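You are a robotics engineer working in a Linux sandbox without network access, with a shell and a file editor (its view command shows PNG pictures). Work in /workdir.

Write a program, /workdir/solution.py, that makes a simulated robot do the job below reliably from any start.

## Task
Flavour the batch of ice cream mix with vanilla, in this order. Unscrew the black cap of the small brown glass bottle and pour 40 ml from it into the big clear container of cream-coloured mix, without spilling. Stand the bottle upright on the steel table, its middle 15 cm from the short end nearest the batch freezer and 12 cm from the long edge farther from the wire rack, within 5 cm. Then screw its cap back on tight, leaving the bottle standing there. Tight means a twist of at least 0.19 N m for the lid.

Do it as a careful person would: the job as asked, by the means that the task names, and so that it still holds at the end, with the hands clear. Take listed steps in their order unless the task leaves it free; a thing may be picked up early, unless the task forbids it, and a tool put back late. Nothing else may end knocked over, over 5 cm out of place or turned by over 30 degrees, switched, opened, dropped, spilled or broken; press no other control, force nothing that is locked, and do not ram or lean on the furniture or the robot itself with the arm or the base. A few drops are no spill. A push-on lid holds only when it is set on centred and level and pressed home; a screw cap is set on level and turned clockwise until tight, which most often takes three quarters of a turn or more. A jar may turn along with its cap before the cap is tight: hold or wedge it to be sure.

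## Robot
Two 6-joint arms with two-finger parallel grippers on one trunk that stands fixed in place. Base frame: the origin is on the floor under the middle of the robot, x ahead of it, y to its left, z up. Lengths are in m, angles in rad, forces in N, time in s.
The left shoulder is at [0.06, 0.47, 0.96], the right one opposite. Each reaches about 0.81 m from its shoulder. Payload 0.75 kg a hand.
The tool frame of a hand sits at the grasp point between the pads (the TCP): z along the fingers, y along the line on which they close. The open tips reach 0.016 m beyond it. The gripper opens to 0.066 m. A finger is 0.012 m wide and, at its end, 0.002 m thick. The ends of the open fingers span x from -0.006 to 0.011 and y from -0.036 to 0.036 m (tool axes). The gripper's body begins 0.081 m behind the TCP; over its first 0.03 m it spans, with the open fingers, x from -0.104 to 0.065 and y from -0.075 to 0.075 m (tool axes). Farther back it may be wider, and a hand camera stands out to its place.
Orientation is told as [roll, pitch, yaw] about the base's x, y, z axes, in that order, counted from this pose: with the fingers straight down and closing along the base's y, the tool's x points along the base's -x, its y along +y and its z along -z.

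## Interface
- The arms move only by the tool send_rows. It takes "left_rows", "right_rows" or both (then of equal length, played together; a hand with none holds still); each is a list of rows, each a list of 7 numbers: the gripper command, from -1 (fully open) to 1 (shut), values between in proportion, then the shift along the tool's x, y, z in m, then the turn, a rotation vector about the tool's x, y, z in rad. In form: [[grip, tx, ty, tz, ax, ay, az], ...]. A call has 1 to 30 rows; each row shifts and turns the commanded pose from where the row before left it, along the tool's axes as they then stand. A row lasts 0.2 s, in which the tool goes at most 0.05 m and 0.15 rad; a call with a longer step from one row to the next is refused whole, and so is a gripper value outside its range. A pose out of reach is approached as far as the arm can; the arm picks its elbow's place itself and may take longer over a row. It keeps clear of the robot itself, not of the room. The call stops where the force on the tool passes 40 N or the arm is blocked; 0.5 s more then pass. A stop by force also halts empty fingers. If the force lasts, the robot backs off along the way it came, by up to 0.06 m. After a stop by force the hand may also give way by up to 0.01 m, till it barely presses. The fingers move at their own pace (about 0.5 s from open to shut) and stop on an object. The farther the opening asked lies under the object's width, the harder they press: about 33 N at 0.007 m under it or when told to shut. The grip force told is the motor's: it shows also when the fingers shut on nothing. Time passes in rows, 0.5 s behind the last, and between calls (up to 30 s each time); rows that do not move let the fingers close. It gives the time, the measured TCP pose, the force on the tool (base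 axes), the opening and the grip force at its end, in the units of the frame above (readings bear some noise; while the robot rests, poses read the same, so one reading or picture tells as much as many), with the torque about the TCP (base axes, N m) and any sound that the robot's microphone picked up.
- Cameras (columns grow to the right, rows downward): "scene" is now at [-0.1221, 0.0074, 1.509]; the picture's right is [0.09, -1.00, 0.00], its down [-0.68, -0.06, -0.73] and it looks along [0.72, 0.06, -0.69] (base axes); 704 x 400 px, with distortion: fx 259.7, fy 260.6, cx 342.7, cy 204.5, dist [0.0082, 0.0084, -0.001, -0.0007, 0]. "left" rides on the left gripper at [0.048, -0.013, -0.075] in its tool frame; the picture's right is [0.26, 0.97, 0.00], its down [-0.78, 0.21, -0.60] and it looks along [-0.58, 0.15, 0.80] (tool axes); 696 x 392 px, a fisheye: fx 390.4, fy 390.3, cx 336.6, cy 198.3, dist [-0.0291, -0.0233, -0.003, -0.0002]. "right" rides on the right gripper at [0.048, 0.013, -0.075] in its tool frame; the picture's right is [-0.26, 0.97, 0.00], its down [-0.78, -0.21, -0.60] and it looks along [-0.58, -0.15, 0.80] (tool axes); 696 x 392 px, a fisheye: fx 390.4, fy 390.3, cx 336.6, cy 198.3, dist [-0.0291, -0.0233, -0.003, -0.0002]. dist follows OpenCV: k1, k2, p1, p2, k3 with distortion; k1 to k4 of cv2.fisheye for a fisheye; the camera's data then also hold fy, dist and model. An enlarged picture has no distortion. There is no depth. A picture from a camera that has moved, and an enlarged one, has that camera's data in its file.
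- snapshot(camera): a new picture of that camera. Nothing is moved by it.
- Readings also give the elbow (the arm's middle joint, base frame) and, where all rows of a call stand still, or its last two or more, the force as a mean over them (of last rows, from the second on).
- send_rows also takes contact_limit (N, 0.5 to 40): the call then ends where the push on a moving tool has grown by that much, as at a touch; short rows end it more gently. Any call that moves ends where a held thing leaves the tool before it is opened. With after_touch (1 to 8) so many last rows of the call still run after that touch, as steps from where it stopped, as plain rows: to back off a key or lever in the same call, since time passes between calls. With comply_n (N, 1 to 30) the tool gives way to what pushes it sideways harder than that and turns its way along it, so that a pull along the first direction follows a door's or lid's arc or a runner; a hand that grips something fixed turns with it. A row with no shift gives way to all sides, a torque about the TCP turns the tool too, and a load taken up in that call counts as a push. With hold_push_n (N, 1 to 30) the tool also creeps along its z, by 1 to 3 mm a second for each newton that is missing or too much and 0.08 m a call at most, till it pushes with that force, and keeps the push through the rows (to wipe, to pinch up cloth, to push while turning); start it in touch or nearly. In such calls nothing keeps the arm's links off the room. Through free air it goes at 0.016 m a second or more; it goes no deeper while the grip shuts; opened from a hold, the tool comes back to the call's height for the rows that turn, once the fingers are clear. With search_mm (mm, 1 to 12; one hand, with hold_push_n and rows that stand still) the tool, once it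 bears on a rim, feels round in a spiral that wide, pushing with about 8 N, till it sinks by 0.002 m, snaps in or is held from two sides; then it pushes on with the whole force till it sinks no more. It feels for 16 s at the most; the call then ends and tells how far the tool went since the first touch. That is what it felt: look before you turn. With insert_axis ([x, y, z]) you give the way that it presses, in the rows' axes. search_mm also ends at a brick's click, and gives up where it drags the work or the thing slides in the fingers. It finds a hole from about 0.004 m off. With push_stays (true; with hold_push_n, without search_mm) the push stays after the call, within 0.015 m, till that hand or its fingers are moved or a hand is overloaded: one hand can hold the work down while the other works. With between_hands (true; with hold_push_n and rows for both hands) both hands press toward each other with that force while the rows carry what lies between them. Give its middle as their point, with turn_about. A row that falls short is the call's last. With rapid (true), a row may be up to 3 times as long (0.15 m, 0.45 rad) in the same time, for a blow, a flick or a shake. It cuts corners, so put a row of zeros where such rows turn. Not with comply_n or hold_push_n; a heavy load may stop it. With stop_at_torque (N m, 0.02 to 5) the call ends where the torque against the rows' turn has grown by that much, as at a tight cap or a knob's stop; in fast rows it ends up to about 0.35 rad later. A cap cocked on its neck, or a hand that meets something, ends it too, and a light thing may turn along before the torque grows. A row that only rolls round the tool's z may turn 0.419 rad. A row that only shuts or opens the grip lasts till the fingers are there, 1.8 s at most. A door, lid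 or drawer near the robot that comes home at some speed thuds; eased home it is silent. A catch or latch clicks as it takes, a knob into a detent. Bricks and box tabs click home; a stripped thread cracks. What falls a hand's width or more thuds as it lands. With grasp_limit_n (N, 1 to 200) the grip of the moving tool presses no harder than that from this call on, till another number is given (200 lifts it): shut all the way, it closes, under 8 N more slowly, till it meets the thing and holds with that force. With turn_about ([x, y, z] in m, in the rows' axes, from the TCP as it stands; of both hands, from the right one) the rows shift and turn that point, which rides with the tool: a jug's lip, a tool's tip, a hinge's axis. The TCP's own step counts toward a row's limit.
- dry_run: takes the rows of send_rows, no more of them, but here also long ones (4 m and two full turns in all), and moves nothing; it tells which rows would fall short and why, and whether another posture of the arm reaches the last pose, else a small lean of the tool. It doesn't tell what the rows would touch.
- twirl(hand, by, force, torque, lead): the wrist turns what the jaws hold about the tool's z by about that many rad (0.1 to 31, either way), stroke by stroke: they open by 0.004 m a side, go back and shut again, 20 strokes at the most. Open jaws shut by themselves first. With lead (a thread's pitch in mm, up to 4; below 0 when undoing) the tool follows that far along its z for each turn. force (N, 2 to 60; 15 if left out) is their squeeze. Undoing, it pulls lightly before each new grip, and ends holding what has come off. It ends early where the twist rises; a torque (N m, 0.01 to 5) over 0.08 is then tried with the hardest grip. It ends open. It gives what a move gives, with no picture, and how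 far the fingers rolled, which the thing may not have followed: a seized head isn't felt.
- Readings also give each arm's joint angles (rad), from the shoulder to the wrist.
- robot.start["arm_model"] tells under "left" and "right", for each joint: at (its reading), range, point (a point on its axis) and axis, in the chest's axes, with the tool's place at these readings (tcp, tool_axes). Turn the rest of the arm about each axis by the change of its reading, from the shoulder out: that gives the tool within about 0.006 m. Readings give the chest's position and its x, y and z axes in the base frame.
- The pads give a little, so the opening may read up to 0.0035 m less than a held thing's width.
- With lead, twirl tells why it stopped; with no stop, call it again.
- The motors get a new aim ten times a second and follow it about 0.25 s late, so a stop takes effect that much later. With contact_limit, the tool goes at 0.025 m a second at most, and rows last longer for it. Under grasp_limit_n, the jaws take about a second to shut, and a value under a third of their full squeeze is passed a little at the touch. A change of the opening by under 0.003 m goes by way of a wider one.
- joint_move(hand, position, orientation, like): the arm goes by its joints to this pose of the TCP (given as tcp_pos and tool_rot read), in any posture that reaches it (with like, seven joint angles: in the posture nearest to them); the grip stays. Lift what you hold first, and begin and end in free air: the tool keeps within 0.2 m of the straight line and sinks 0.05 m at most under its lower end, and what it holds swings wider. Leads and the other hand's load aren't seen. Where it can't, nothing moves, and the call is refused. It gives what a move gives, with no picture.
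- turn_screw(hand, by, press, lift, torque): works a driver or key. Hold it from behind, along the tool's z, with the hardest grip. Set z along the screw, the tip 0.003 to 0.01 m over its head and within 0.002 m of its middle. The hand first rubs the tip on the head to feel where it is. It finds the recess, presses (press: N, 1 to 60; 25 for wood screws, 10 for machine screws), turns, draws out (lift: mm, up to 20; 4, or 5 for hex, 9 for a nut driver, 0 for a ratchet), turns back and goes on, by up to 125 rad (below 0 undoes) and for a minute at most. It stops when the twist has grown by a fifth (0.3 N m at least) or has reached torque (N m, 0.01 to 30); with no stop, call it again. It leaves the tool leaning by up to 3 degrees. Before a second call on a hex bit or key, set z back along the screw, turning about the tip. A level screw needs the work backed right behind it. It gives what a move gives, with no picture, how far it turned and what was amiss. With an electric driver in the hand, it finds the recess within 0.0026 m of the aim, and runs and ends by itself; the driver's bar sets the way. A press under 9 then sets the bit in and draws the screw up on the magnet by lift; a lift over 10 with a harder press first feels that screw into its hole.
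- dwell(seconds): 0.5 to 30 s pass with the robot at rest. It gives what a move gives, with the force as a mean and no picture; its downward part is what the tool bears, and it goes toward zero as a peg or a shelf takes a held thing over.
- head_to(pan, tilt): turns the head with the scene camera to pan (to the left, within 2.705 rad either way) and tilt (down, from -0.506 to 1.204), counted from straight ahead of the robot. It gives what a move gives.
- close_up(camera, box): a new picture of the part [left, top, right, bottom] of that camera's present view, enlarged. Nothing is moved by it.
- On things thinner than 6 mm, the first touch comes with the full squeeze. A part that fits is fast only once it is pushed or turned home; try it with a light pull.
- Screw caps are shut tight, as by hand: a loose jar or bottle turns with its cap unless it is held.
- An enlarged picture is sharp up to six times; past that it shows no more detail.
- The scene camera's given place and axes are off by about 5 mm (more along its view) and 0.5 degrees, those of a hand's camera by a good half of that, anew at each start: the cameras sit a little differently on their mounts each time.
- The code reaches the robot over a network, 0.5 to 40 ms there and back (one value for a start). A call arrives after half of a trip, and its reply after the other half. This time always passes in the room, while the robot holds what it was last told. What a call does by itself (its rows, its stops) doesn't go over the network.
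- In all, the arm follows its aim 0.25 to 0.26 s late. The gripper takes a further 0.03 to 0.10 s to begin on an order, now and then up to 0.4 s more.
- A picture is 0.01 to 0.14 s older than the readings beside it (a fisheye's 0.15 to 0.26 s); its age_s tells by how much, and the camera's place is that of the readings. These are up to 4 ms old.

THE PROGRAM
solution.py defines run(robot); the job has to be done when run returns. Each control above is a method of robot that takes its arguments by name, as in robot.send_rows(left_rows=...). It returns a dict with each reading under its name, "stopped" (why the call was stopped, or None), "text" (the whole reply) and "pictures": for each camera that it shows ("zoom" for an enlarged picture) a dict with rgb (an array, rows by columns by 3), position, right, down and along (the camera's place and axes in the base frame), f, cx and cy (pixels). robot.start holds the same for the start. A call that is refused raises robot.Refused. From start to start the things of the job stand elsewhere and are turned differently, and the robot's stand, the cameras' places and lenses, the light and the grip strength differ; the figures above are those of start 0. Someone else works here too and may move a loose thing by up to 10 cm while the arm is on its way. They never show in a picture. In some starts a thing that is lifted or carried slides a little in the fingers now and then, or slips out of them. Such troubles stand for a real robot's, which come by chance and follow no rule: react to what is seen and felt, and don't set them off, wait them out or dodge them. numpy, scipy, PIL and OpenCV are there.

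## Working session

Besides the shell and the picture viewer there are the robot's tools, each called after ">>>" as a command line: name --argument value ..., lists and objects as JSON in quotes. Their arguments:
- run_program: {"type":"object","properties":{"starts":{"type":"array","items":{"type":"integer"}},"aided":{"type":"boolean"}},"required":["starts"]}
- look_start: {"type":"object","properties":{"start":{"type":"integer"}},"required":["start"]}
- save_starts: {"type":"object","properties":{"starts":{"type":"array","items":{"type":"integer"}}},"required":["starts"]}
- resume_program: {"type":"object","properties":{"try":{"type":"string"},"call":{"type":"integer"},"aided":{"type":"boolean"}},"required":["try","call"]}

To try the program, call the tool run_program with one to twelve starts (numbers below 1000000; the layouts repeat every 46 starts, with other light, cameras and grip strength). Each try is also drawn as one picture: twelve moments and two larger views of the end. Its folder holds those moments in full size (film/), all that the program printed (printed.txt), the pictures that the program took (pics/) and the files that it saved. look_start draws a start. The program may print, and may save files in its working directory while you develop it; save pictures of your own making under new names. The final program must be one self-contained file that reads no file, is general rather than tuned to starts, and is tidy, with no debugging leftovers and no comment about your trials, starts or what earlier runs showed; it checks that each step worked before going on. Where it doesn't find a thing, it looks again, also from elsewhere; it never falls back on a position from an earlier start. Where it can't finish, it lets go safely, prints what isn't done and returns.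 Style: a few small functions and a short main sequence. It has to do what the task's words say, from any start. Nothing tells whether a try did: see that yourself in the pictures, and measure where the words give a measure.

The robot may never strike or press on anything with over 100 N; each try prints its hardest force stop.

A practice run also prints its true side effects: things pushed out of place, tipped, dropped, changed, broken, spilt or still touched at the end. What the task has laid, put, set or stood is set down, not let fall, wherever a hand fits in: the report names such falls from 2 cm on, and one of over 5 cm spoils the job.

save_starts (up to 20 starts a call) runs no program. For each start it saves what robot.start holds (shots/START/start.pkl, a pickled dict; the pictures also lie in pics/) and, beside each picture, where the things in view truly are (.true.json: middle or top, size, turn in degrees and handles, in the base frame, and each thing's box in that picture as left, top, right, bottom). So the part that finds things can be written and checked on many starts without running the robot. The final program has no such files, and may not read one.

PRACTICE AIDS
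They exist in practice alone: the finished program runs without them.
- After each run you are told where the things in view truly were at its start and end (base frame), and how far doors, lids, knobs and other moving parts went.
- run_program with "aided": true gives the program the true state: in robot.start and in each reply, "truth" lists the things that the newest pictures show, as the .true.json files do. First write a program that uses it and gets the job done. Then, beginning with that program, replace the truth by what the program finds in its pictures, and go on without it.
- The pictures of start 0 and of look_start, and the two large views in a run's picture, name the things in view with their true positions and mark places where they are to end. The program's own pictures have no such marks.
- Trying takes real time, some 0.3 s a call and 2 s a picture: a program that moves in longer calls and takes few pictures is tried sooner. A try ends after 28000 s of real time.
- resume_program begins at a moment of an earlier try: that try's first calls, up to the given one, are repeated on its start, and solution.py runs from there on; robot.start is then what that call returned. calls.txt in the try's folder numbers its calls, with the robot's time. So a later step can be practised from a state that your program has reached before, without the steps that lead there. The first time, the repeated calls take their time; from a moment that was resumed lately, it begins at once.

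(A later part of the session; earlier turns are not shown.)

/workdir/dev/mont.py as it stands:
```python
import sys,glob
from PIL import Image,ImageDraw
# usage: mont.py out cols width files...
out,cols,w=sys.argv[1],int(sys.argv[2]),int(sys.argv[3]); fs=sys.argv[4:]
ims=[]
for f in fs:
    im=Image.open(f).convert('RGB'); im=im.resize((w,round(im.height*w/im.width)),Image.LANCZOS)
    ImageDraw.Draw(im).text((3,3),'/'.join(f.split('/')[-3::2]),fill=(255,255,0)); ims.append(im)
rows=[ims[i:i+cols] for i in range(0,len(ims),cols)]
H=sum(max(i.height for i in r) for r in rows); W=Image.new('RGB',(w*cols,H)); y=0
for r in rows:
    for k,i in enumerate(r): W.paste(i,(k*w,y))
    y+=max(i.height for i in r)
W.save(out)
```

>>> run_program --starts '[0]' --aided true

```text
start 0: the program ran to its end; ended at 378 s after 324 calls; force stops 0; side effects: none; picture: runs/024_start0/film.png
truly, at the start (base frame, m): vanilla extract bottle middle [0.321, 0.051, 0.957], turned -145.0 degrees; clear mix container middle [0.545, -0.095, 1.032], turned 95.0 degrees; big white pail middle [0.45, 0.421, 1.007], turned -20.0 degrees; tall white ice cream tub middle [0.45, 0.421, 1.027], turned -90.0 degrees; white tasting spoon middle [0.471, 0.661, 0.951], turned -50.0 degrees; soap pump middle [0.479, 0.2, 1.066], slid to -0.0 (shut 0.0, open 0.013); white tasting spoon middle [0.48, 0.678, 0.946], turned -58.0 degrees; caramel-stained tasting spoon middle [0.491, 0.686, 0.943], turned -66.0 degrees; tub of tasting spoons middle [0.49, 0.688, 0.946], turned -90.0 degrees; lilac hand soap middle [0.475, 0.203, 0.965], turned 2.0 degrees; lid middle [0.321, 0.051, 1.021], turned -145.0 degrees; lid middle [0.745, 0.528, 1.183], turned -80.0 degrees
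truly, at the end (base frame, m): vanilla extract bottle middle [0.324, -0.096, 0.957], turned 155.0 degrees; clear mix container middle [0.545, -0.095, 1.032], turned 95.0 degrees; soap pump middle [0.479, 0.2, 1.066], slid to -0.0 (shut 0.0, open 0.013); big white pail middle [0.45, 0.421, 1.007], turned -20.0 degrees; tall white ice cream tub middle [0.45, 0.421, 1.027], turned -90.0 degrees; lid middle [0.745, 0.528, 1.183], turned -80.0 degrees; lid middle [0.324, -0.096, 1.023], turned -59.0 degrees; lilac hand soap middle [0.475, 0.203, 0.965], turned 2.0 degrees
truly, parts that move: soap pump slides from 0 (shut) to 13 (open) mm: -0 at the start, -0 to -0 on the way, -0 at the end
0427 
[345.8 #294]   set_grip r 1.0 w 0.0239 F 33 (1)
[345.8 #295]   STOPPED send_rows stopped in row 3 (right hand): the torque grew by the amount asked; the commanded pose is now the measured one
[347.0 #295]   twist 2.79 -> turn 2.61 z 1.0154 T -0.14 w 0.0239 True
[347.0 #295] SNUG  
[347.8 #296]   twist 0.03 -> turn 2.61 z 1.0154 T 0.24 w 0.0239 
[348.5 #297]   twist 0.03 -> turn 2.59 z 1.0154 T 0.30 w 0.0239 
[349.3 #298]   twist 0.03 -> turn 2.56 z 1.0154 T 0.39 w 0.0239 
[350.0 #299]   twist 0.03 -> turn 2.53 z 1.0155 T 0.30 w 0.0239 
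[350.8 #300]   twist 0.03 -> turn 2.50 z 1.0155 T 0.33 w 0.0239 
[351.5 #301]   twist 0.03 -> turn 2.47 z 1.0155 T 0.23 w 0.0239 
[352.3 #302]   twist 0.03 -> turn 2.44 z 1.0155 T 0.14 w 0.0239 
[353.0 #303]   twist 0.03 -> turn 2.40 z 1.0155 T 0.11 w 0.0239 
[353.8 #304]   twist 0.03 -> turn 2.37 z 1.0155 T 0.09 w 0.0239 
[354.5 #305]   twist 0.03 -> turn 2.34 z 1.0155 T 0.13 w 0.0239 
[355.3 #306]   twist 0.03 -> turn 2.31 z 1.0155 T 0.11 w 0.0239 
[356.0 #307]   twist 0.03 -> turn 2.28 z 1.0155 T 0.09 w 0.0239 
[356.8 #308]   twist 0.03 -> turn 2.25 z 1.0155 T 0.13 w 0.0239 
[357.5 #309]   twist 0.03 -> turn 2.22 z 1.0155 T 0.16 w 0.0239 
[358.3 #310]   twist 0.03 -> turn 2.20 z 1.0155 T 0.14 w 0.0239 
[359.0 #311]   twist 0.03 -> turn 2.16 z 1.0155 T 0.24 w 0.0239 
[359.8 #312]   twist 0.03 -> turn 2.14 z 1.0156 T 0.23 w 0.0239 
[360.5 #313]   twist 0.03 -> turn 2.11 z 1.0156 T 0.36 w 0.0239 
[361.3 #314]   twist 0.03 -> turn 2.09 z 1.0157 T 0.46 w 0.0239 
[362.0 #315]   twist 0.03 -> turn 2.06 z 1.0157 T 0.48 w 0.0239 
[362.0 #315] LET_GO
[363.2 #316]   set_grip r -1.0 w 0.0658 F 0 (1)
[364.8 #317]   settle r [0.327, -0.086, 1.093] err [-0.6, -1.4, 9.0] [0.9, -0.5, -0.1] q [0.96, 0.42, 0.0, 0.84, 0.0, 1.86, -2.03] (1)
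[366.1 #318]   swing r [0.231, -0.224, 1.203] err [4.5, 7.2, -8.1] [-1.1, 0.8, -0.1] q [0.96, -0.05, 0.0, 1.17, -0.0, 2.05, -2.03] (1)
[368.4 #319]   swing r [0.265, -0.174, 1.34] err [4.1, 7.0, -9.6] [-1.7, 0.7, 0.2] q [0.97, -0.52, 0.0, 1.65, 0.0, 0.68, -0.01] (1)
[369.9 #320]   swing r [0.404, -0.364, 1.34] err [5.6, 3.0, -8.2] [-0.4, 1.2, 0.4] q [0.3, -0.53, 0.0, 1.66, 0.02, 0.68, -0.02] (1)
[371.2 #321]   set_grip l -1.0 w 0.0659 F 0 (1)
[376.5 #323]   swing l [0.215, 0.145, 1.34] err [3.0, -8.2, -13.6] [1.7, 0.8, -0.2] q [1.13, -0.52, 0.0, 1.66, 0.0, 0.67, -0.0] (1)
[378.1 #324]   swing l [0.404, 0.364, 1.34] err [6.1, -3.1, -9.4] [0.6, 1.4, -0.1] q [0.3, -0.52, 0.0, 1.66, -0.0, 0.68, 0.0] (1)
```

```bash
cd /workdir && cut -c1-170 runs/024_start0/printed.txt | grep -v "TRUE clear" | head -175
```

```text
[  0.0 #0] LET_GO
[  1.5 #1]   set_grip r -1.0 w 0.0659 F 0 (1)
[  2.6 #2]   settle r [0.301, -0.47, 1.212] err [0.0, -0.3, -2.3] [0.0, 0.4, 0.0] q [-0.0, -0.26, 0.0, 1.33, 0.0, 2.08, 0.0] (1)
[  3.6 #3]   swing r [0.36, -0.47, 1.203] err [-2.5, -0.4, -2.9] [0.0, 1.0, -0.1] q [-0.0, -0.09, 0.0, 1.19, 0.0, 2.06, 0.0] (1)
[  5.9 #4]   swing r [0.42, -0.471, 1.34] err [8.4, -0.1, -9.7] [-0.1, 1.8, -0.1] q [0.0, -0.52, 0.0, 1.65, -0.0, 0.68, 0.0] (1)
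[  7.0 #5]   swing r [0.404, -0.364, 1.34] err [8.5, 0.8, -9.6] [-0.4, 1.6, -0.5] q [0.3, -0.52, 0.0, 1.65, -0.01, 0.68, 0.01] (1)
[  7.9 #6]   set_grip l -1.0 w 0.0659 F 0 (1)
[  9.1 #7]   settle l [0.301, 0.471, 1.214] err [0.6, -0.1, -3.6] [0.1, 0.4, -0.0] q [-0.0, -0.26, 0.0, 1.33, -0.0, 2.08, 0.0] (1)
[ 10.0 #8]   swing l [0.36, 0.471, 1.203] err [-2.1, 0.1, -3.5] [0.1, 1.0, -0.0] q [-0.0, -0.09, 0.0, 1.19, -0.0, 2.06, 0.0] (1)
[ 12.3 #9]   swing l [0.42, 0.471, 1.34] err [6.8, 0.4, -7.9] [0.1, 1.8, 0.3] q [0.0, -0.52, 0.0, 1.64, -0.01, 0.69, 0.01] (1)
[ 13.4 #10]   swing l [0.404, 0.364, 1.34] err [6.8, 0.1, -8.1] [0.4, 1.5, 0.2] q [0.29, -0.52, 0.0, 1.65, 0.01, 0.68, -0.01] (1)
[ 13.4 #10] SURVEY
        TRUE vanilla [0.321, 0.051, 0.957] yaw -145.0 tilt 0
        TRUE lid [0.745, 0.528, 1.183] yaw -80.0 tilt 0
[ 13.4 #11]   find_container 1.95 [0.537, -0.102, 0.89]
        TRUE vanilla [0.321, 0.051, 0.957] yaw -145.0 tilt 0
        TRUE lid [0.745, 0.528, 1.183] yaw -80.0 tilt 0
[ 13.4 #12]   find_table 0.73 goal [0.347, -0.102, 0.89]
[ 13.4 #12] UNSCREW
        TRUE vanilla [0.321, 0.051, 0.957] yaw -145.0 tilt 0
        TRUE lid [0.745, 0.528, 1.183] yaw -80.0 tilt 0
[ 13.4 #13]   find_container 1.95 [0.537, -0.102, 0.89]
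        TRUE vanilla [0.321, 0.051, 0.957] yaw -145.0 tilt 0
        TRUE lid [0.745, 0.528, 1.183] yaw -80.0 tilt 0
[ 13.4 #14]   find_bottle 0.61 [0.317, 0.046, 0.89]
[ 13.4 #15]   fit 1 spot capped q 0.92 foot [0.3203, 0.0464, 0.8898] d mm [3.1, 0.3, -0.2] axis [-0.004, -0.004, 1.0]
[ 13.4 #15] LIFT_BOTTLE right
[ 13.4 #15] HOLD_BOTTLE right
[ 23.3 #16]   swing r [0.222, -0.149, 1.34] err [5.5, 6.7, -10.0] [-1.4, 0.7, -0.1] q [1.1, -0.52, 0.0, 1.65, 0.01, 0.68, -0.01] (1)
[ 25.2 #17]   swing r [0.273, -0.047, 1.074] err [-0.2, 0.2, -1.1] [-0.3, 0.1, -0.0] q [1.1, -0.14, 0.0, 2.23, 0.01, -0.3, -0.01] (1)
        TRUE vanilla [0.321, 0.051, 0.957] yaw -145.0 tilt 0
        TRUE lid [0.321, 0.051, 1.021] yaw -145.0 tilt 0
        TRUE lid [0.745, 0.528, 1.183] yaw -80.0 tilt 0
[ 25.2 #19]   fit 2 spot capped q 0.93 foot [0.3205, 0.0462, 0.8897] d mm [0.1, -0.2, -0.2] axis [-0.003, -0.003, 1.0]
[ 27.4 #20]   settle r [0.273, -0.047, 0.974] err [0.6, 0.7, 0.7] [-0.1, 0.5, -0.0] q [1.1, 0.11, 0.0, 2.36, -0.01, -0.68, 0.01] (1)
[ 27.4 #21]   fit 3 close_in capped q 0.78 foot [0.3189, 0.0538, 0.8896] d mm [-1.4, 7.5, -0.2] axis [0.017, -0.002, 1.0]
[ 30.0 #23]   settle r [0.295, 0.004, 0.964] err [0.5, 0.2, -3.3] [-0.5, 0.8, -0.3] q [1.11, 0.27, 0.0, 2.15, 0.0, -0.63, 0.02] (2)
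[ 30.0 #24]   fit 4 close_in capped q 0.73 foot [0.3173, 0.052, 0.8933] d mm [-1.6, -1.9, 3.6] axis [0.021, -0.003, 1.0]
[ 31.4 #25]   settle r [0.309, 0.033, 0.96] err [0.1, 1.1, 1.8] [-0.2, -0.0, 0.3] q [1.11, 0.35, 0.0, 2.03, -0.01, -0.58, 0.02] (1)
[ 31.4 #26]   fit 5 close_in capped q 0.76 foot [0.3182, 0.0535, 0.8907] d mm [0.9, 1.6, -2.6] axis [0.024, -0.001, 1.0]
[ 36.9 #32]   settle r [0.321, 0.056, 0.952] err [0.1, -0.1, -0.7] [0.1, 0.3, -0.1] q [1.11, 0.44, 0.0, 1.92, 0.0, -0.56, 0.03] (6)
[ 38.1 #33]   set_grip r 1.0 w 0.0547 F 34 (1)
[ 40.4 #35]   settle r [0.321, 0.056, 0.977] err [0.8, -0.5, 0.5] [0.0, 0.2, -0.4] q [1.11, 0.38, 0.0, 1.91, 0.01, -0.5, 0.03] (2)
[ 40.4 #35] STAND_BOTTLE right [0.287, -0.02, 0.89]
[ 42.3 #36]   settle r [0.288, -0.01, 0.98] err [-0.2, 1.0, 4.4] [0.8, -0.3, 0.2] q [1.11, 0.18, 0.0, 2.21, -0.01, -0.61, 0.03] (1)
[ 42.3 #37]   fit 6 look_at_load capped q 0.79 foot [0.0528, -0.0047, 0.0141] d mm [-7.8, -4.7, 4.2] axis [-0.974, 0.014, -0.228]
[ 45.0 #39]   settle r [0.281, -0.012, 0.962] err [0.2, 0.3, -0.4] [0.3, 0.4, -0.1] q [1.13, 0.22, 0.0, 2.23, 0.03, -0.65, 0.01] (2)
[ 51.9 #46]   touch_down r 0.0063 at [0.2807, -0.0121, 0.9519] (7)
[ 53.5 #47]   set_grip r -1.0 w 0.0659 F 0 (1)
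[ 58.7 #49]   swing r [0.205, -0.141, 1.34] err [4.5, 8.2, -14.2] [-1.8, 0.9, -0.1] q [1.15, -0.52, 0.0, 1.66, 0.0, 0.67, -0.0] (1)
[ 60.4 #50]   swing r [0.404, -0.364, 1.34] err [5.3, 3.3, -11.3] [-0.6, 1.6, 0.4] q [0.3, -0.53, 0.0, 1.66, 0.01, 0.68, -0.01] (1)
        TRUE vanilla [0.28, -0.017, 0.957] yaw -144.0 tilt 0
        TRUE lid [0.745, 0.528, 1.183] yaw -80.0 tilt 0
[ 60.4 #51]   find_container 1.91 [0.537, -0.102, 0.89]
        TRUE vanilla [0.28, -0.017, 0.957] yaw -144.0 tilt 0
        TRUE lid [0.745, 0.528, 1.183] yaw -80.0 tilt 0
[ 60.4 #53]   fit 7 spot capped q 0.92 foot [0.2791, -0.0221, 0.8899] d mm [-7.9, -2.1, -0.1] axis [-0.004, -0.002, 1.0]
[ 60.4 #53]   free_turns [-1.2, 2.8]
[ 60.4 #53]   label_bearing 128 (yaw -142)
[ 63.1 #54]   swing r [0.218, -0.147, 1.34] err [4.6, 6.7, -11.1] [-1.6, 0.8, -0.5] q [1.12, -0.52, 0.0, 1.66, -0.01, 0.68, 0.01] (1)
[ 65.9 #55]   swing r [0.192, -0.201, 1.163] err [0.3, -0.1, -3.5] [-0.4, 0.2, -0.6] q [1.12, -0.14, 0.0, 1.4, 0.0, 1.9, -2.79] (1)
[ 67.6 #56]   swing r [0.279, -0.022, 1.113] err [0.6, -0.1, -5.5] [-0.7, 0.4, -0.1] q [1.11, 0.58, 0.0, 0.54, 0.0, 1.95, -2.8] (1)
[ 68.5 #57]   settle r [0.279, -0.022, 1.091] err [-0.1, 0.6, 0.7] [0.4, -0.4, 0.1] q [1.12, 0.61, 0.0, 0.56, -0.0, 1.96, -2.8] (1)
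[ 68.5 #58]   fit 8 close_in capped q 0.58 foot [0.2783, -0.0147, 0.882] d mm [-0.8, 7.4, -7.9] axis [-0.003, 0.004, 1.0]
[ 70.8 #60]   settle r [0.278, -0.014, 1.048] err [-1.2, 0.3, 0.5] [0.3, 0.1, 0.1] q [1.13, 0.57, 0.0, 0.77, -0.0, 1.8, -2.8] (2)
[ 70.8 #61]   fit 9 close_in capped q 0.63 foot [0.276, -0.0148, 0.8891] d mm [-2.3, -0.1, 7.1] axis [0.013, -0.004, 1.0]
[ 73.5 #63]   settle r [0.278, -0.015, 1.03] err [-0.4, -0.9, 0.1] [0.0, -0.1, -0.0] q [1.12, 0.55, 0.0, 0.88, 0.01, 1.72, -2.8] (2)
[ 74.7 #64]   set_grip r 1.0 w 0.0274 F 32 (1)
[ 76.0 #65]   twist 0.87 -> turn 1.94 z 1.0303 T 0.04 w 0.0274 
[ 76.0 #65] HOLD_BOTTLE left
[ 77.7 #66]   swing l [0.206, 0.141, 1.34] err [2.1, -1.8, -7.9] [1.1, 0.3, 0.4] q [1.15, -0.54, 0.0, 1.66, -0.01, 0.68, 0.01] (1)
[ 79.6 #67]   swing l [0.237, 0.074, 1.074] err [0.1, -0.2, -0.7] [0.5, 0.1, -0.0] q [1.15, -0.27, 0.0, 2.35, -0.0, -0.3, 0.0] (1)
        TRUE vanilla [0.28, -0.019, 0.958] yaw 166.0 tilt 1
        TRUE lid [0.28, -0.018, 1.021] yaw 166.0 tilt 1
[ 79.6 #69]   fit 10 spot capped q 0.67 foot [0.2792, -0.0239, 0.8898] d mm [0.1, -1.8, -0.0] axis [-0.001, 0.004, 1.0]
[ 81.9 #70]   settle l [0.237, 0.074, 0.974] err [1.6, -0.4, 0.5] [-0.2, -0.1, 0.2] q [1.15, 0.02, 0.0, 2.5, 0.0, -0.74, -0.0] (1)
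[ 81.9 #71]   fit 11 close_in capped q 0.73 foot [0.289, -0.0123, 0.873] d mm [9.9, 9.8, -16.9] axis [-0.028, -0.056, 0.998]
[ 83.9 #72]   settle l [0.264, 0.034, 0.949] err [-2.7, 1.1, -2.7] [0.4, 0.0, -0.2] q [1.14, 0.19, 0.0, 2.35, 0.0, -0.71, -0.05] (1)
[ 83.9 #73]   fit 12 close_in capped q 0.83 foot [0.2895, -0.0166, 0.8762] d mm [0.5, -4.3, 3.3] axis [-0.009, -0.064, 0.998]
[ 85.6 #74]   settle l [0.28, -0.001, 0.944] err [-0.0, 0.8, -2.9] [0.6, 1.0, 0.1] q [1.13, 0.28, 0.0, 2.19, -0.01, -0.62, -0.02] (1)
[ 85.6 #75]   fit 13 close_in capped q 0.66 foot [0.2889, -0.018, 0.8765] d mm [-0.6, -1.3, 0.3] axis [-0.009, -0.033, 0.999]
[ 87.3 #76]   settle l [0.29, -0.023, 0.938] err [0.2, -0.6, 0.2] [-0.4, 0.3, 0.3] q [1.14, 0.37, 0.0, 2.1, 0.0, -0.66, -0.02] (1)
[ 89.2 #77]   set_grip l 1.0 w 0.0539 F 33 (1)
[ 90.4 #78]   set_grip r -0.3 w 0.0434 F 0 (1)
[ 92.8 #79]   twist 3.13 -> turn -1.19 z 1.0302 T 0.04 w 0.0434 
[ 94.0 #80]   set_grip r 1.0 w 0.0274 F 33 (1)
[ 97.9 #81]   twist -4.00 -> turn 2.79 z 1.0328 T 0.00 w 0.0274 
[ 99.3 #82]   set_grip r -0.3 w 0.0424 F 0 (1)
[102.2 #83]   twist 3.99 -> turn -1.18 z 1.0298 T 0.02 w 0.0424 
[103.4 #84]   set_grip r 1.0 w 0.0274 F 33 (1)
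[107.3 #85]   twist -4.00 -> turn 2.80 z 1.0325 T -0.02 w 0.0274 
[108.9 #86]   cap_comes_off True (1)
[109.6 #87]   settle r [0.278, -0.016, 1.07] err [0.4, -0.2, 0.1] [0.1, -0.1, -0.5] q [1.12, 0.61, 0.0, 0.63, 0.01, 1.9, -2.79] (1)
[110.8 #88]   set_grip l -1.0 w 0.0659 F 0 (1)
[116.2 #90]   swing l [0.213, 0.144, 1.34] err [2.8, -7.6, -13.7] [1.6, 0.7, -0.1] q [1.13, -0.52, 0.0, 1.67, 0.0, 0.67, -0.0] (1)
[117.9 #91]   swing l [0.404, 0.364, 1.34] err [6.3, -3.4, -9.3] [0.5, 1.4, -0.2] q [0.3, -0.52, 0.0, 1.66, -0.0, 0.68, 0.0] (1)
[117.9 #91] LAY_CAP
[117.9 #91]   cap_place [0.367, -0.212, 0.89] (0)
[117.9 #91]   free_turns [0.9, 2.8]
[120.7 #92]   settle r [0.367, -0.212, 1.077] err [-0.2, 1.0, 0.4] [0.6, 0.6, -0.6] q [0.69, 0.15, 0.0, 1.32, 0.03, 1.67, -2.79] (1)
[120.7 #92]   settle r [0.367, -0.212, 1.077] err [-0.2, 1.0, 0.4] [0.6, 0.6, -1.0] q [0.69, 0.15, 0.0, 1.32, 0.03, 1.67, -2.79] (0)
[125.4 #96]   settle r [0.367, -0.212, 0.923] err [-0.3, 0.2, -2.3] [-0.4, 0.6, -0.2] q [0.69, 0.23, 0.0, 1.74, 0.02, 1.18, -2.81] (4)
[134.0 #104]   touch_down r -0.0014 at [0.3677, -0.2121, 0.9057] (8)
[136.0 #105]   set_grip r -1.0 w 0.0659 F 0 (1)
[138.9 #106]   settle r [0.367, -0.211, 1.093] err [6.4, 0.9, 0.9] [-0.5, 0.4, -0.4] q [0.69, 0.18, 0.0, 1.22, -0.0, 1.75, -2.8] (1)
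[140.0 #107]   swing r [0.289, -0.277, 1.203] err [6.6, 4.1, -12.1] [-1.1, 1.4, -0.3] q [0.7, -0.06, 0.0, 1.19, 0.0, 2.04, -2.8] (1)
[142.8 #108]   swing r [0.336, -0.239, 1.34] err [5.8, 5.8, -9.4] [-1.4, 1.0, 0.4] q [0.7, -0.52, 0.0, 1.65, 0.01, 0.68, -0.02] (1)
[144.0 #109]   swing r [0.404, -0.364, 1.34] err [6.4, 3.6, -9.2] [-0.5, 1.4, 0.3] q [0.3, -0.52, 0.0, 1.65, 0.0, 0.68, -0.0] (1)
[144.0 #109] POUR
        TRUE vanilla [0.28, -0.021, 0.957] yaw 165.0 tilt 0
        TRUE lid [0.745, 0.528, 1.183] yaw -80.0 tilt 0
[144.0 #110]   find_container 1.92 [0.537, -0.102, 0.89]
        TRUE vanilla [0.28, -0.021, 0.957] yaw 165.0 tilt 0
        TRUE lid [0.745, 0.528, 1.183] yaw -80.0 tilt 0
[144.0 #112]   fit 14 spot open q 0.98 foot [0.2788, -0.0255, 0.8898] d mm [-0.3, -3.4, -0.1] axis [-0.005, -0.002, 1.0]
[144.0 #112] LIFT_BOTTLE right
[144.0 #112] HOLD_BOTTLE right
[147.1 #113]   swing r [0.219, -0.147, 1.34] err [4.7, 6.6, -10.1] [-1.4, 0.6, -0.4] q [1.12, -0.52, 0.0, 1.66, -0.02, 0.67, 0.01] (1)
[148.9 #114]   swing r [0.233, -0.119, 1.074] err [-0.2, 0.1, -0.5] [-0.5, 0.0, -0.1] q [1.12, -0.42, 0.0, 2.48, 0.02, -0.27, -0.02] (1)
        TRUE vanilla [0.28, -0.021, 0.957] yaw 165.0 tilt 0
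        TRUE lid [0.367, -0.213, 0.897] yaw -122.0 tilt 0
        TRUE lid [0.745, 0.528, 1.183] yaw -80.0 tilt 0
[148.9 #116]   fit 15 spot open q 0.97 foot [0.2789, -0.0254, 0.8896] d mm [0.1, 0.1, -0.1] axis [-0.005, -0.001, 1.0]
[151.2 #117]   settle r [0.233, -0.119, 0.974] err [-0.5, 1.3, 1.2] [0.2, 0.5, 0.3] q [1.11, -0.11, 0.0, 2.65, -0.01, -0.76, 0.02] (1)
[151.2 #118]   fit 16 close_in open q 0.96 foot [0.2761, -0.0183, 0.8909] d mm [-2.7, 7.2, 1.2] axis [0.022, 0.005, 1.0]
[154.0 #120]   settle r [0.253, -0.068, 0.966] err [0.7, 0.4, -3.6] [-0.8, 0.2, -0.4] q [1.13, 0.07, 0.0, 2.46, 0.02, -0.72, 0.0] (2)
[154.0 #121]   fit 17 close_in open q 0.93 foot [0.2772, -0.0191, 0.8936] d mm [1.1, -0.8, 2.7] axis [0.014, -0.005, 1.0]
[155.5 #122]   settle r [0.269, -0.039, 0.96] err [-1.5, 1.5, 2.9] [0.0, 0.4, 0.2] q [1.12, 0.16, 0.0, 2.35, -0.0, -0.72, 0.02] (1)
[155.5 #123]   fit 18 close_in open q 0.89 foot [0.2783, -0.0165, 0.8905] d mm [1.1, 2.6, -3.1] axis [0.019, -0.011, 1.0]
[157.2 #124]   settle r [0.281, -0.015, 0.952] err [0.1, -0.2, -0.8] [-0.2, 0.3, -0.1] q [1.12, 0.26, 0.0, 2.25, 0.0, -0.72, 0.02] (1)
[158.4 #125]   set_grip r 1.0 w 0.0536 F 33 (1)
[161.0 #127]   settle r [0.281, -0.014, 0.976] err [-1.2, 0.6, 0.5] [0.1, -0.1, 0.2] q [1.12, 0.19, 0.0, 2.24, -0.0, -0.65, 0.02] (2)
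[163.2 #128]   swing r [0.217, -0.146, 1.34] err [5.3, 12.2, -20.8] [-2.7, 1.4, -0.1] q [1.12, -0.51, 0.0, 1.67, -0.0, 0.67, 0.0] (1)
[164.5 #129]   swing r [0.345, -0.25, 1.34] err [7.7, 8.1, -19.1] [-2.0, 2.1, 0.3] q [0.66, -0.52, 0.0, 1.67, -0.0, 0.68, -0.0] (1)
        TRUE vanilla [0.35, -0.248, 1.327] yaw 139.0 tilt 3
        TRUE lid [0.745, 0.528, 1.183] yaw -80.0 tilt 0
        TRUE lid [0.367, -0.213, 0.897] yaw -122.0 tilt 0
[164.5 #130]   find_container 1.95 [0.537, -0.102, 0.89]
[166.7 #131]   swing r [0.562, -0.159, 1.299] err [2.3, 2.9, -19.2] [-1.2, 2.2, 0.3] q [0.56, 0.18, 0.0, 1.1, 0.01, 0.55, 0.01] (1)
[168.2 #133]   settle r [0.562, -0.159, 1.269] err [-0.9, -0.9, 1.2] [-0.2, -0.6, -0.0] q [0.56, 0.14, 0.0, 1.23, -0.01, 0.41, 0.02] (2)
[169.8 #135]   fit 19 look_at_load open q 0.98 foot [0.0595, -0.0002, 0.0064] d mm [-1.2, -0.2, -3.5] axis [-0.975, 0.009, -0.224]
[169.8 #135]   liquid_surface level 0.0858 up [-0.975, 0.009, -0.224] clear 0.35 vol 196.7
[172.8 #136]   twist -1.21 -> turn 1.49 z 1.2718 T -0.05 w 0.0538 
[174.5 #137]   twist -0.15 -> turn 1.52 z 1.2715 T -0.01 w 0.0538 
[180.6 #139]   twist 1.36 -> turn -0.01 z 1.2738 T -0.01 w 0.0536 
[180.6 #139]   tip aim 75.4 reached 75.5 poured before 0.0 (4)
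        TRUE vanilla [0.555, -0.166, 1.279] yaw 133.0 tilt 2
        TRUE lid [0.745, 0.528, 1.183] yaw -80.0 tilt 0
        TRUE lid [0.367, -0.213, 0.897] yaw -122.0 tilt 0
[180.6 #140]   find_container 1.99 [0.544, -0.098, 0.89]
[183.0 #142]   settle r [0.572, -0.153, 1.267] err [-1.0, 1.9, 0.0] [0.3, 0.6, 0.3] q [0.56, 0.19, 0.0, 1.14, 0.01, 0.47, 0.02] (2)
[184.6 #144]   fit 20 look_at_load open q 0.97 foot [0.0595, -0.0002, 0.0064] d mm [-0.0, -0.0, -0.1] axis [-0.975, 0.009, -0.223]
[184.6 #144]   liquid_surface level 0.0784 up [-0.967, 0.156, -0.201] clear 0.26 vol 179.3
[187.9 #145]   twist -1.40 -> turn 1.52 z 1.2676 T -0.01 w 0.0538 
[189.7 #146]   twist -0.15 -> turn 1.56 z 1.2679 T -0.01 w 0.0536 
[195.9 #148]   twist 1.55 -> turn -0.07 z 1.2682 T -0.01 w 0.0536 
[195.9 #148]   tip aim 78.1 reached 78.3 poured before 17.5 (4)
        TRUE vanilla [0.568, -0.155, 1.274] yaw 133.0 tilt 1
        TRUE lid [0.745, 0.528, 1.183] yaw -80.0 tilt 0
        TRUE lid [0.367, -0.213, 0.897] yaw -122.0 tilt 0
[195.9 #149]   find_container 1.91 [0.544, -0.098, 0.89]
[195.9 #149]   settle r [0.572, -0.153, 1.267] err [0.3, 1.8, 0.8] [-0.4, 0.1, 0.6] q [0.56, 0.2, 0.0, 1.13, 0.02, 0.47, -0.0] (0)
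[198.2 #151]   fit 21 look_at_load open q 0.96 foot [0.0593, -0.0002, 0.0063] d mm [-0.1, 0.0, -0.0] axis [-0.975, 0.009, -0.223]
[198.2 #151]   liquid_surface level 0.0502 up [-0.975, -0.001, -0.224] clear 0.45 vol 112.3
[198.2 #151] STAND
        TRUE vanilla [0.568, -0.155, 1.273] yaw 133.0 tilt 1
        TRUE lid [0.745, 0.528, 1.183] yaw -80.0 tilt 0
        TRUE lid [0.367, -0.213, 0.897] yaw -122.0 tilt 0
[198.2 #152]   find_container 1.82 [0.544, -0.098, 0.89]
[198.2 #152] STAND_BOTTLE right [0.323, -0.1, 0.89]
[201.1 #153]   swing r [0.366, -0.281, 1.34] err [9.0, 6.1, -11.2] [-1.0, 1.5, 0.2] q [0.55, -0.51, 0.0, 1.64, 0.01, 0.7, -0.01] (1)
[202.2 #154]   swing r [0.269, -0.177, 1.34] err [7.8, 7.8, -13.2] [-1.8, 1.2, -0.2] q [0.95, -0.51, 0.0, 1.64, 0.0, 0.7, -0.0] (1)
[204.3 #155]   swing r [0.329, -0.086, 1.02] err [-0.5, -0.5, -4.9] [-1.0, 0.5, -0.2] q [0.94, -0.03, 0.0, 2.33, -0.11, -0.48, 0.1] (1)
[204.3 #156]   fit 22 look_at_load open q 0.90 foot [0.0606, -0.0002, 0.0067] d mm [1.3, -0.1, 0.4] axis [-0.975, 0.01, -0.223]
[206.7 #157]   settle r [0.329, -0.086, 0.967] err [0.7, 0.6, 0.6] [-0.3, -0.4, -0.1] q [0.94, 0.12, 0.0, 2.38, -0.08, -0.7, 0.06] (1)
```

View /workdir/runs/024_start0/film.png

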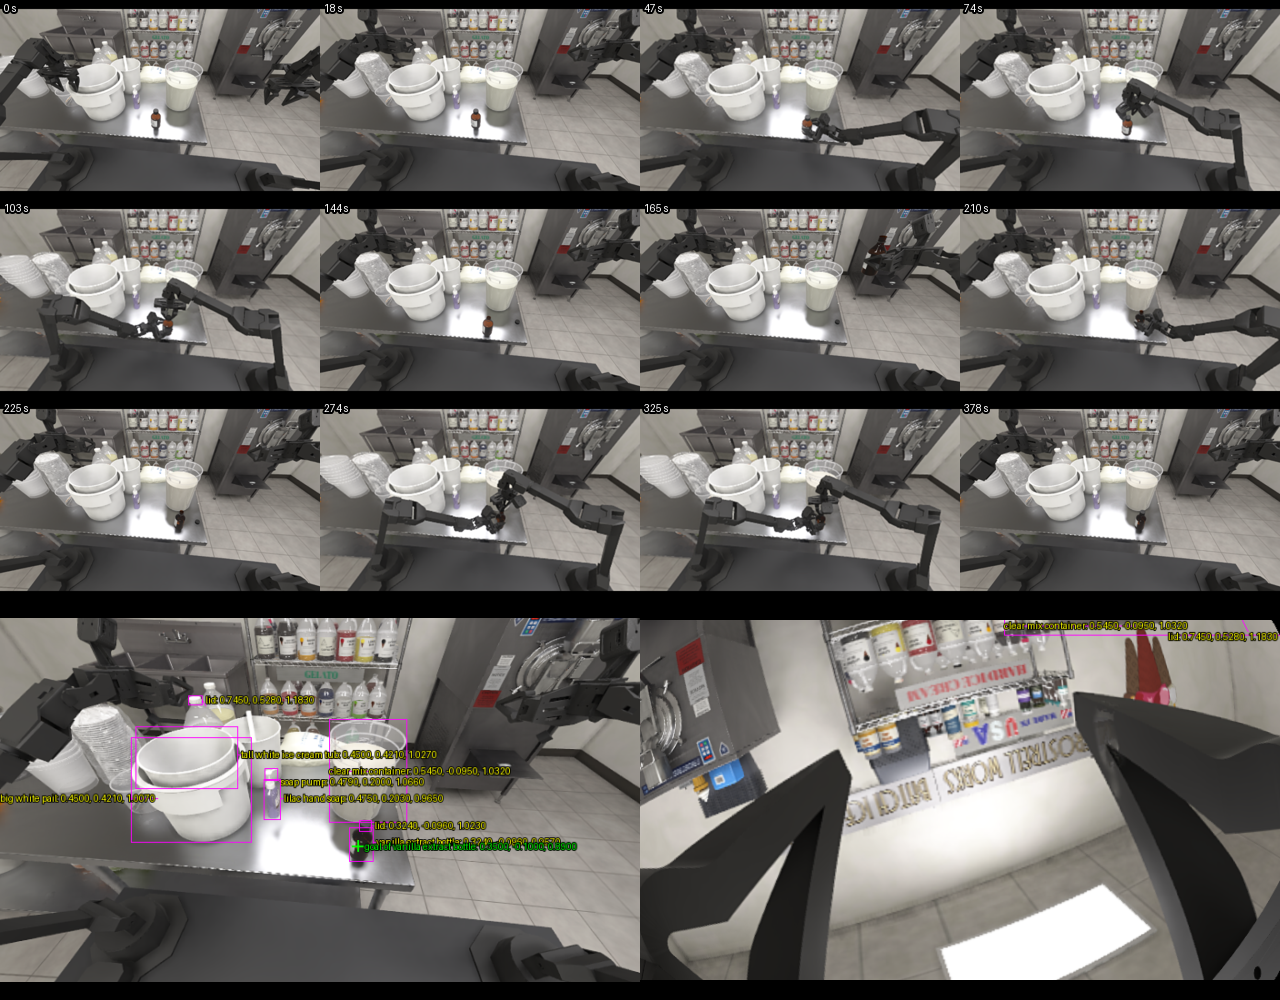

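```bash
cd /workdir && cut -c1-170 runs/024_start0/printed.txt | grep -v "TRUE clear" | grep -v "0.745" | sed -n '158,270p'; python3 dev/mont.py pics/m.png 2 696 runs/024_start0/f006*.jpg runs/024_start0/f019*.jpg runs/024_start0/f020*.jpg runs/024_start0/f021*.jpg
```

```text
[202.2 #154]   swing r [0.269, -0.177, 1.34] err [7.8, 7.8, -13.2] [-1.8, 1.2, -0.2] q [0.95, -0.51, 0.0, 1.64, 0.0, 0.7, -0.0] (1)
[204.3 #155]   swing r [0.329, -0.086, 1.02] err [-0.5, -0.5, -4.9] [-1.0, 0.5, -0.2] q [0.94, -0.03, 0.0, 2.33, -0.11, -0.48, 0.1] (1)
[204.3 #156]   fit 22 look_at_load open q 0.90 foot [0.0606, -0.0002, 0.0067] d mm [1.3, -0.1, 0.4] axis [-0.975, 0.01, -0.223]
[206.7 #157]   settle r [0.329, -0.086, 0.967] err [0.7, 0.6, 0.6] [-0.3, -0.4, -0.1] q [0.94, 0.12, 0.0, 2.38, -0.08, -0.7, 0.06] (1)
[214.0 #164]   touch_down r 0.0002 at [0.33, -0.0857, 0.9515] (7)
[215.2 #165]   set_grip r -1.0 w 0.0659 F 0 (1)
[220.2 #167]   swing r [0.29, -0.193, 1.34] err [6.1, 7.0, -13.6] [-1.5, 1.2, -0.4] q [0.88, -0.52, 0.0, 1.66, -0.02, 0.67, 0.02] (1)
[221.6 #168]   swing r [0.404, -0.364, 1.34] err [6.2, 3.7, -12.0] [-0.5, 1.8, 0.3] q [0.3, -0.52, 0.0, 1.66, 0.0, 0.68, 0.0] (1)
        TRUE vanilla [0.328, -0.092, 0.957] yaw 158.0 tilt 0
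[221.6 #169]   find_container 1.81 [0.543, -0.104, 0.89]
        TRUE vanilla [0.328, -0.092, 0.957] yaw 158.0 tilt 0
[221.6 #171]   fit 23 spot open q 0.84 foot [0.326, -0.0966, 0.8899] d mm [3.0, 3.4, -0.1] axis [-0.004, -0.001, 1.0]
[221.6 #171] SCREW_ON
[221.6 #171] STAND
        TRUE vanilla [0.328, -0.092, 0.957] yaw 158.0 tilt 0
[221.6 #172]   find_container 1.80 [0.537, -0.102, 0.89]
        TRUE vanilla [0.328, -0.092, 0.957] yaw 158.0 tilt 0
[221.6 #174]   fit 24 spot open q 0.86 foot [0.3261, -0.0966, 0.8898] d mm [0.1, -0.1, -0.1] axis [-0.004, 0.0, 1.0]
[221.6 #174] TAKE_CAP
        TRUE vanilla [0.328, -0.092, 0.957] yaw 158.0 tilt 0
[221.6 #176]   fit 25 spot cap q 0.61 foot [0.3627, -0.2174, 0.89] d mm [-4.3, -5.4, -0.0] axis [-0.0, -0.0, 1.0]
[221.6 #176]   free_turns [0.8, 2.8]
[226.2 #177]   swing r [0.336, -0.239, 1.34] err [6.4, 3.3, -10.9] [-1.1, 1.4, -0.4] q [0.69, -0.52, 0.0, 1.66, -0.01, 0.68, 0.01] (1)
[229.0 #178]   swing r [0.29, -0.278, 1.163] err [0.6, -0.3, -3.4] [-0.4, 0.3, -0.5] q [0.69, -0.14, 0.0, 1.39, 0.0, 1.9, -2.79] (1)
[230.0 #179]   swing r [0.363, -0.217, 1.113] err [-2.0, -2.8, -4.0] [-0.8, 1.0, -0.3] q [0.69, 0.14, 0.0, 1.23, 0.0, 1.79, -2.8] (1)
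[235.0 #184]   settle r [0.363, -0.218, 0.967] err [0.3, -1.2, -1.1] [-0.4, -0.1, -0.3] q [0.69, 0.16, 0.0, 1.69, 0.01, 1.3, -2.81] (5)
[235.0 #185]   fit 26 close_in cap q 0.97 foot [0.367, -0.2117, 0.8879] d mm [4.4, 5.8, -1.2] axis [0.01, -0.01, 1.0]
[237.2 #187]   settle r [0.367, -0.212, 0.931] err [0.3, 0.9, -0.5] [0.2, -0.0, -0.1] q [0.69, 0.22, 0.0, 1.73, 0.02, 1.19, -2.81] (2)
[237.2 #188]   fit 27 close_in cap q 0.65 foot [0.3657, -0.2119, 0.8874] d mm [-1.3, -0.3, -0.5] axis [0.01, -0.007, 1.0]
[239.5 #189]   settle r [0.366, -0.212, 0.905] err [-0.3, 0.3, 0.8] [-0.1, 0.2, -0.1] q [0.7, 0.25, 0.0, 1.77, 0.02, 1.13, -2.81] (1)
[240.9 #190]   set_grip r 1.0 w 0.0274 F 33 (1)
[243.4 #191]   settle r [0.366, -0.212, 1.08] err [-0.7, 7.7, -6.2] [0.3, 0.9, 1.2] q [0.7, 0.16, 0.0, 1.31, 0.03, 1.67, -2.82] (1)
[243.4 #191] HOLD_BOTTLE left
[245.1 #192]   swing l [0.213, 0.144, 1.34] err [2.1, -1.2, -7.2] [1.1, 0.4, 0.1] q [1.13, -0.54, 0.0, 1.66, -0.0, 0.68, -0.0] (1)
[246.9 #193]   swing l [0.282, -0.002, 1.074] err [0.6, -0.0, -2.0] [0.5, 0.2, 0.1] q [1.13, 0.01, 0.0, 2.06, -0.0, -0.28, 0.0] (1)
        TRUE vanilla [0.328, -0.092, 0.957] yaw 158.0 tilt 0
        TRUE lid [0.365, -0.206, 1.069] yaw -121.0 tilt 2
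[246.9 #195]   fit 28 spot open q 0.75 foot [0.3262, -0.0967, 0.8898] d mm [0.1, -0.0, -0.1] axis [-0.004, -0.0, 1.0]
[249.2 #196]   settle l [0.282, -0.002, 0.974] err [0.1, -0.5, 0.2] [0.0, 0.1, -0.2] q [1.13, 0.23, 0.0, 2.18, -0.01, -0.62, 0.01] (1)
[249.2 #197]   fit 29 close_in open q 0.84 foot [0.3369, -0.0866, 0.8731] d mm [10.8, 10.1, -16.8] axis [-0.029, -0.05, 0.998]
[251.3 #198]   settle l [0.311, -0.04, 0.949] err [-0.1, 0.8, -3.4] [0.6, -0.7, -0.0] q [1.12, 0.39, 0.0, 2.0, 0.01, -0.58, -0.07] (1)
[251.3 #199]   fit 30 close_in open q 0.80 foot [0.3372, -0.0883, 0.8757] d mm [0.3, -1.8, 2.6] axis [-0.012, -0.069, 0.998]
[252.9 #200]   settle l [0.327, -0.074, 0.943] err [-0.5, 0.5, -0.5] [-0.1, 0.9, 0.4] q [1.12, 0.48, 0.0, 1.83, 0.01, -0.47, -0.03] (1)
[252.9 #201]   fit 31 close_in open q 0.74 foot [0.3362, -0.0895, 0.8774] d mm [-1.0, -1.1, 1.7] axis [-0.006, -0.064, 0.998]
[258.5 #207]   settle l [0.337, -0.096, 0.938] err [0.4, 0.3, 0.7] [0.1, -0.3, 0.4] q [1.12, 0.55, 0.0, 1.72, 0.03, -0.43, -0.06] (6)
[260.2 #208]   set_grip l 1.0 w 0.0540 F 34 (1)
[260.2 #208]   free_turns [0.0, 2.8]
[260.2 #208] SET_CAP 
[260.2 #208]   settle r [0.365, -0.204, 1.083] err [-0.0, 0.0, -3.0] [1.0, 0.5, 0.3] q [0.7, 0.16, 0.0, 1.3, 0.03, 1.68, -2.82] (0)
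[262.0 #209]   settle r [0.328, -0.098, 1.078] err [-0.0, 0.2, -4.3] [-0.5, 0.2, -0.5] q [0.94, 0.38, 0.0, 1.0, 0.01, 1.78, -2.8] (1)
[262.0 #210]   fit 32 look_at_load cap q 0.67 foot [-0.0008, -0.0003, 0.0179] d mm [-0.8, -0.3, -0.1] axis [-0.013, -0.001, -1.0]
[263.0 #211]   settle r [0.329, -0.098, 1.078] err [-0.1, 0.8, 2.7] [-0.0, 0.0, 1.1] q [0.94, 0.38, 0.0, 0.97, 0.01, 1.79, -2.82] (1)
[263.0 #212]   fit 33 close_in open q 0.62 foot [0.3252, -0.0905, 0.8919] d mm [-0.9, 6.1, 2.9] axis [0.008, 0.013, 1.0]
[265.0 #213]   settle r [0.327, -0.088, 1.066] err [1.6, -0.2, 0.9] [0.1, -0.1, 0.4] q [0.96, 0.41, 0.0, 0.97, -0.0, 1.77, -2.81] (1)
[265.0 #214]   fit 34 close_in open q 0.48 foot [0.3254, -0.09, 0.8896] d mm [0.2, 0.4, -2.3] axis [0.006, 0.018, 1.0]
[272.8 #222]   settle r [0.327, -0.087, 1.049] err [-0.0, -0.7, 1.5] [-0.0, 0.1, -0.2] q [0.96, 0.4, 0.0, 1.04, -0.0, 1.72, -2.8] (8)
[286.9 #234]   touch_down r -0.0017 at [0.3267, -0.0877, 1.0317] (12)
[292.6 #235]   twist 2.79 -> turn 0.01 z 1.0314 T 0.07 w 0.0274 
[294.0 #236]   set_grip r -0.3 w 0.0434 F 0 (1)
[296.1 #237]   twist -2.80 -> turn 2.77 z 1.0132 T -0.34 w 0.0434 
[297.3 #238]   set_grip r 1.0 w 0.0238 F 33 (1)
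[297.3 #239]   STOPPED send_rows stopped in row 3 (right hand): the torque grew by the amount asked; the commanded pose is now the measured one
[298.3 #239]   twist 2.78 -> turn 2.73 z 1.0143 T -0.01 w 0.0232 True
[298.3 #239] SNUG  
[299.1 #240]   twist 0.03 -> turn 2.72 z 1.0142 T 0.05 w 0.0232 
[299.9 #241]   twist 0.03 -> turn 2.69 z 1.0142 T 0.06 w 0.0232 
[300.7 #242]   twist 0.03 -> turn 2.66 z 1.0142 T 0.03 w 0.0232 
[301.4 #243]   twist 0.03 -> turn 2.62 z 1.0142 T 0.05 w 0.0232 
[302.2 #244]   twist 0.03 -> turn 2.60 z 1.0142 T 0.05 w 0.0232 
[303.0 #245]   twist 0.03 -> turn 2.56 z 1.0142 T 0.03 w 0.0232 
[303.8 #246]   twist 0.03 -> turn 2.54 z 1.0143 T 0.07 w 0.0232 
[304.5 #247]   twist 0.03 -> turn 2.50 z 1.0143 T 0.08 w 0.0232 
[305.3 #248]   twist 0.03 -> turn 2.48 z 1.0148 T 0.05 w 0.0232 
[306.1 #249]   twist 0.03 -> turn 2.45 z 1.0140 T 0.15 w 0.0234 
[306.9 #250]   twist 0.03 -> turn 2.42 z 1.0143 T 0.22 w 0.0232 
[307.6 #251]   twist 0.03 -> turn 2.39 z 1.0144 T 0.09 w 0.0232 
[308.4 #252]   twist 0.03 -> turn 2.36 z 1.0145 T 0.12 w 0.0232 
[309.2 #253]   twist 0.03 -> turn 2.33 z 1.0145 T 0.06 w 0.0232 
[310.0 #254]   twist 0.03 -> turn 2.31 z 1.0146 T 0.09 w 0.0232 
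[310.7 #255]   twist 0.03 -> turn 2.27 z 1.0147 T 0.15 w 0.0232 
[311.5 #256]   twist 0.03 -> turn 2.24 z 1.0148 T 0.12 w 0.0232 
[312.3 #257]   twist 0.03 -> turn 2.21 z 1.0147 T 0.04 w 0.0234 
[313.1 #258]   twist 0.03 -> turn 2.18 z 1.0147 T 0.08 w 0.0232 
[314.0 #259]   twist 0.03 -> turn 2.14 z 1.0151 T 0.07 w 0.0232 
[314.8 #260]   twist 0.03 -> turn 2.12 z 1.0150 T 0.08 w 0.0232 
[315.5 #261]   twist 0.03 -> turn 2.10 z 1.0149 T 0.10 w 0.0232 
[316.3 #262]   twist 0.03 -> turn 2.07 z 1.0148 T 0.10 w 0.0232 
[317.1 #263]   twist 0.03 -> turn 2.03 z 1.0150 T 0.09 w 0.0232 
[318.7 #264]   set_grip r -0.3 w 0.0433 F 0 (1)
[319.9 #265]   twist -0.77 -> turn 2.79 z 1.0147 T 0.00 w 0.0433 
[321.0 #266]   set_grip r 1.0 w 0.0232 F 33 (1)
[321.0 #267]   STOPPED send_rows stopped in row 6 (right hand): the torque grew by the amount asked; the commanded pose is now the measured one
[322.7 #267]   twist 2.79 -> turn 2.34 z 1.0149 T -0.05 w 0.0228 True
[322.7 #267] SNUG  
[323.5 #268]   twist 0.03 -> turn 2.32 z 1.0149 T 0.04 w 0.0228 
[324.2 #269]   twist 0.03 -> turn 2.28 z 1.0149 T 0.03 w 0.0228 
[325.0 #270]   twist 0.03 -> turn 2.26 z 1.0150 T 0.07 w 0.0228 
[325.7 #271]   twist 0.03 -> turn 2.23 z 1.0153 T 0.05 w 0.0228 
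[326.5 #272]   twist 0.03 -> turn 2.20 z 1.0154 T 0.07 w 0.0228 
[327.2 #273]   twist 0.03 -> turn 2.17 z 1.0154 T 0.04 w 0.0228 
[328.0 #274]   twist 0.03 -> turn 2.14 z 1.0149 T 0.09 w 0.0228 
[328.7 #275]   twist 0.03 -> turn 2.11 z 1.0153 T 0.07 w 0.0228 
[329.6 #276]   twist 0.03 -> turn 2.08 z 1.0149 T 0.14 w 0.0228 
[330.3 #277]   twist 0.03 -> turn 2.05 z 1.0150 T 0.13 w 0.0228 
[331.1 #278]   twist 0.03 -> turn 2.02 z 1.0150 T 0.11 w 0.0228 
[331.8 #279]   twist 0.03 -> turn 2.00 z 1.0151 T 0.11 w 0.0228 
[332.6 #280]   twist 0.03 -> turn 1.96 z 1.0150 T 0.15 w 0.0228 
[333.3 #281]   twist 0.03 -> turn 1.93 z 1.0150 T 0.15 w 0.0228 
[334.2 #282]   twist 0.03 -> turn 1.91 z 1.0150 T 0.13 w 0.0228 
[334.9 #283]   twist 0.03 -> turn 1.88 z 1.0150 T 0.18 w 0.0228 
[335.9 #284]   twist 0.03 -> turn 1.85 z 1.0150 T 0.22 w 0.0228 
[336.6 #285]   twist 0.03 -> turn 1.83 z 1.0151 T 0.41 w 0.0228 
[337.4 #286]   twist 0.03 -> turn 1.80 z 1.0151 T 0.44 w 0.0230 
```

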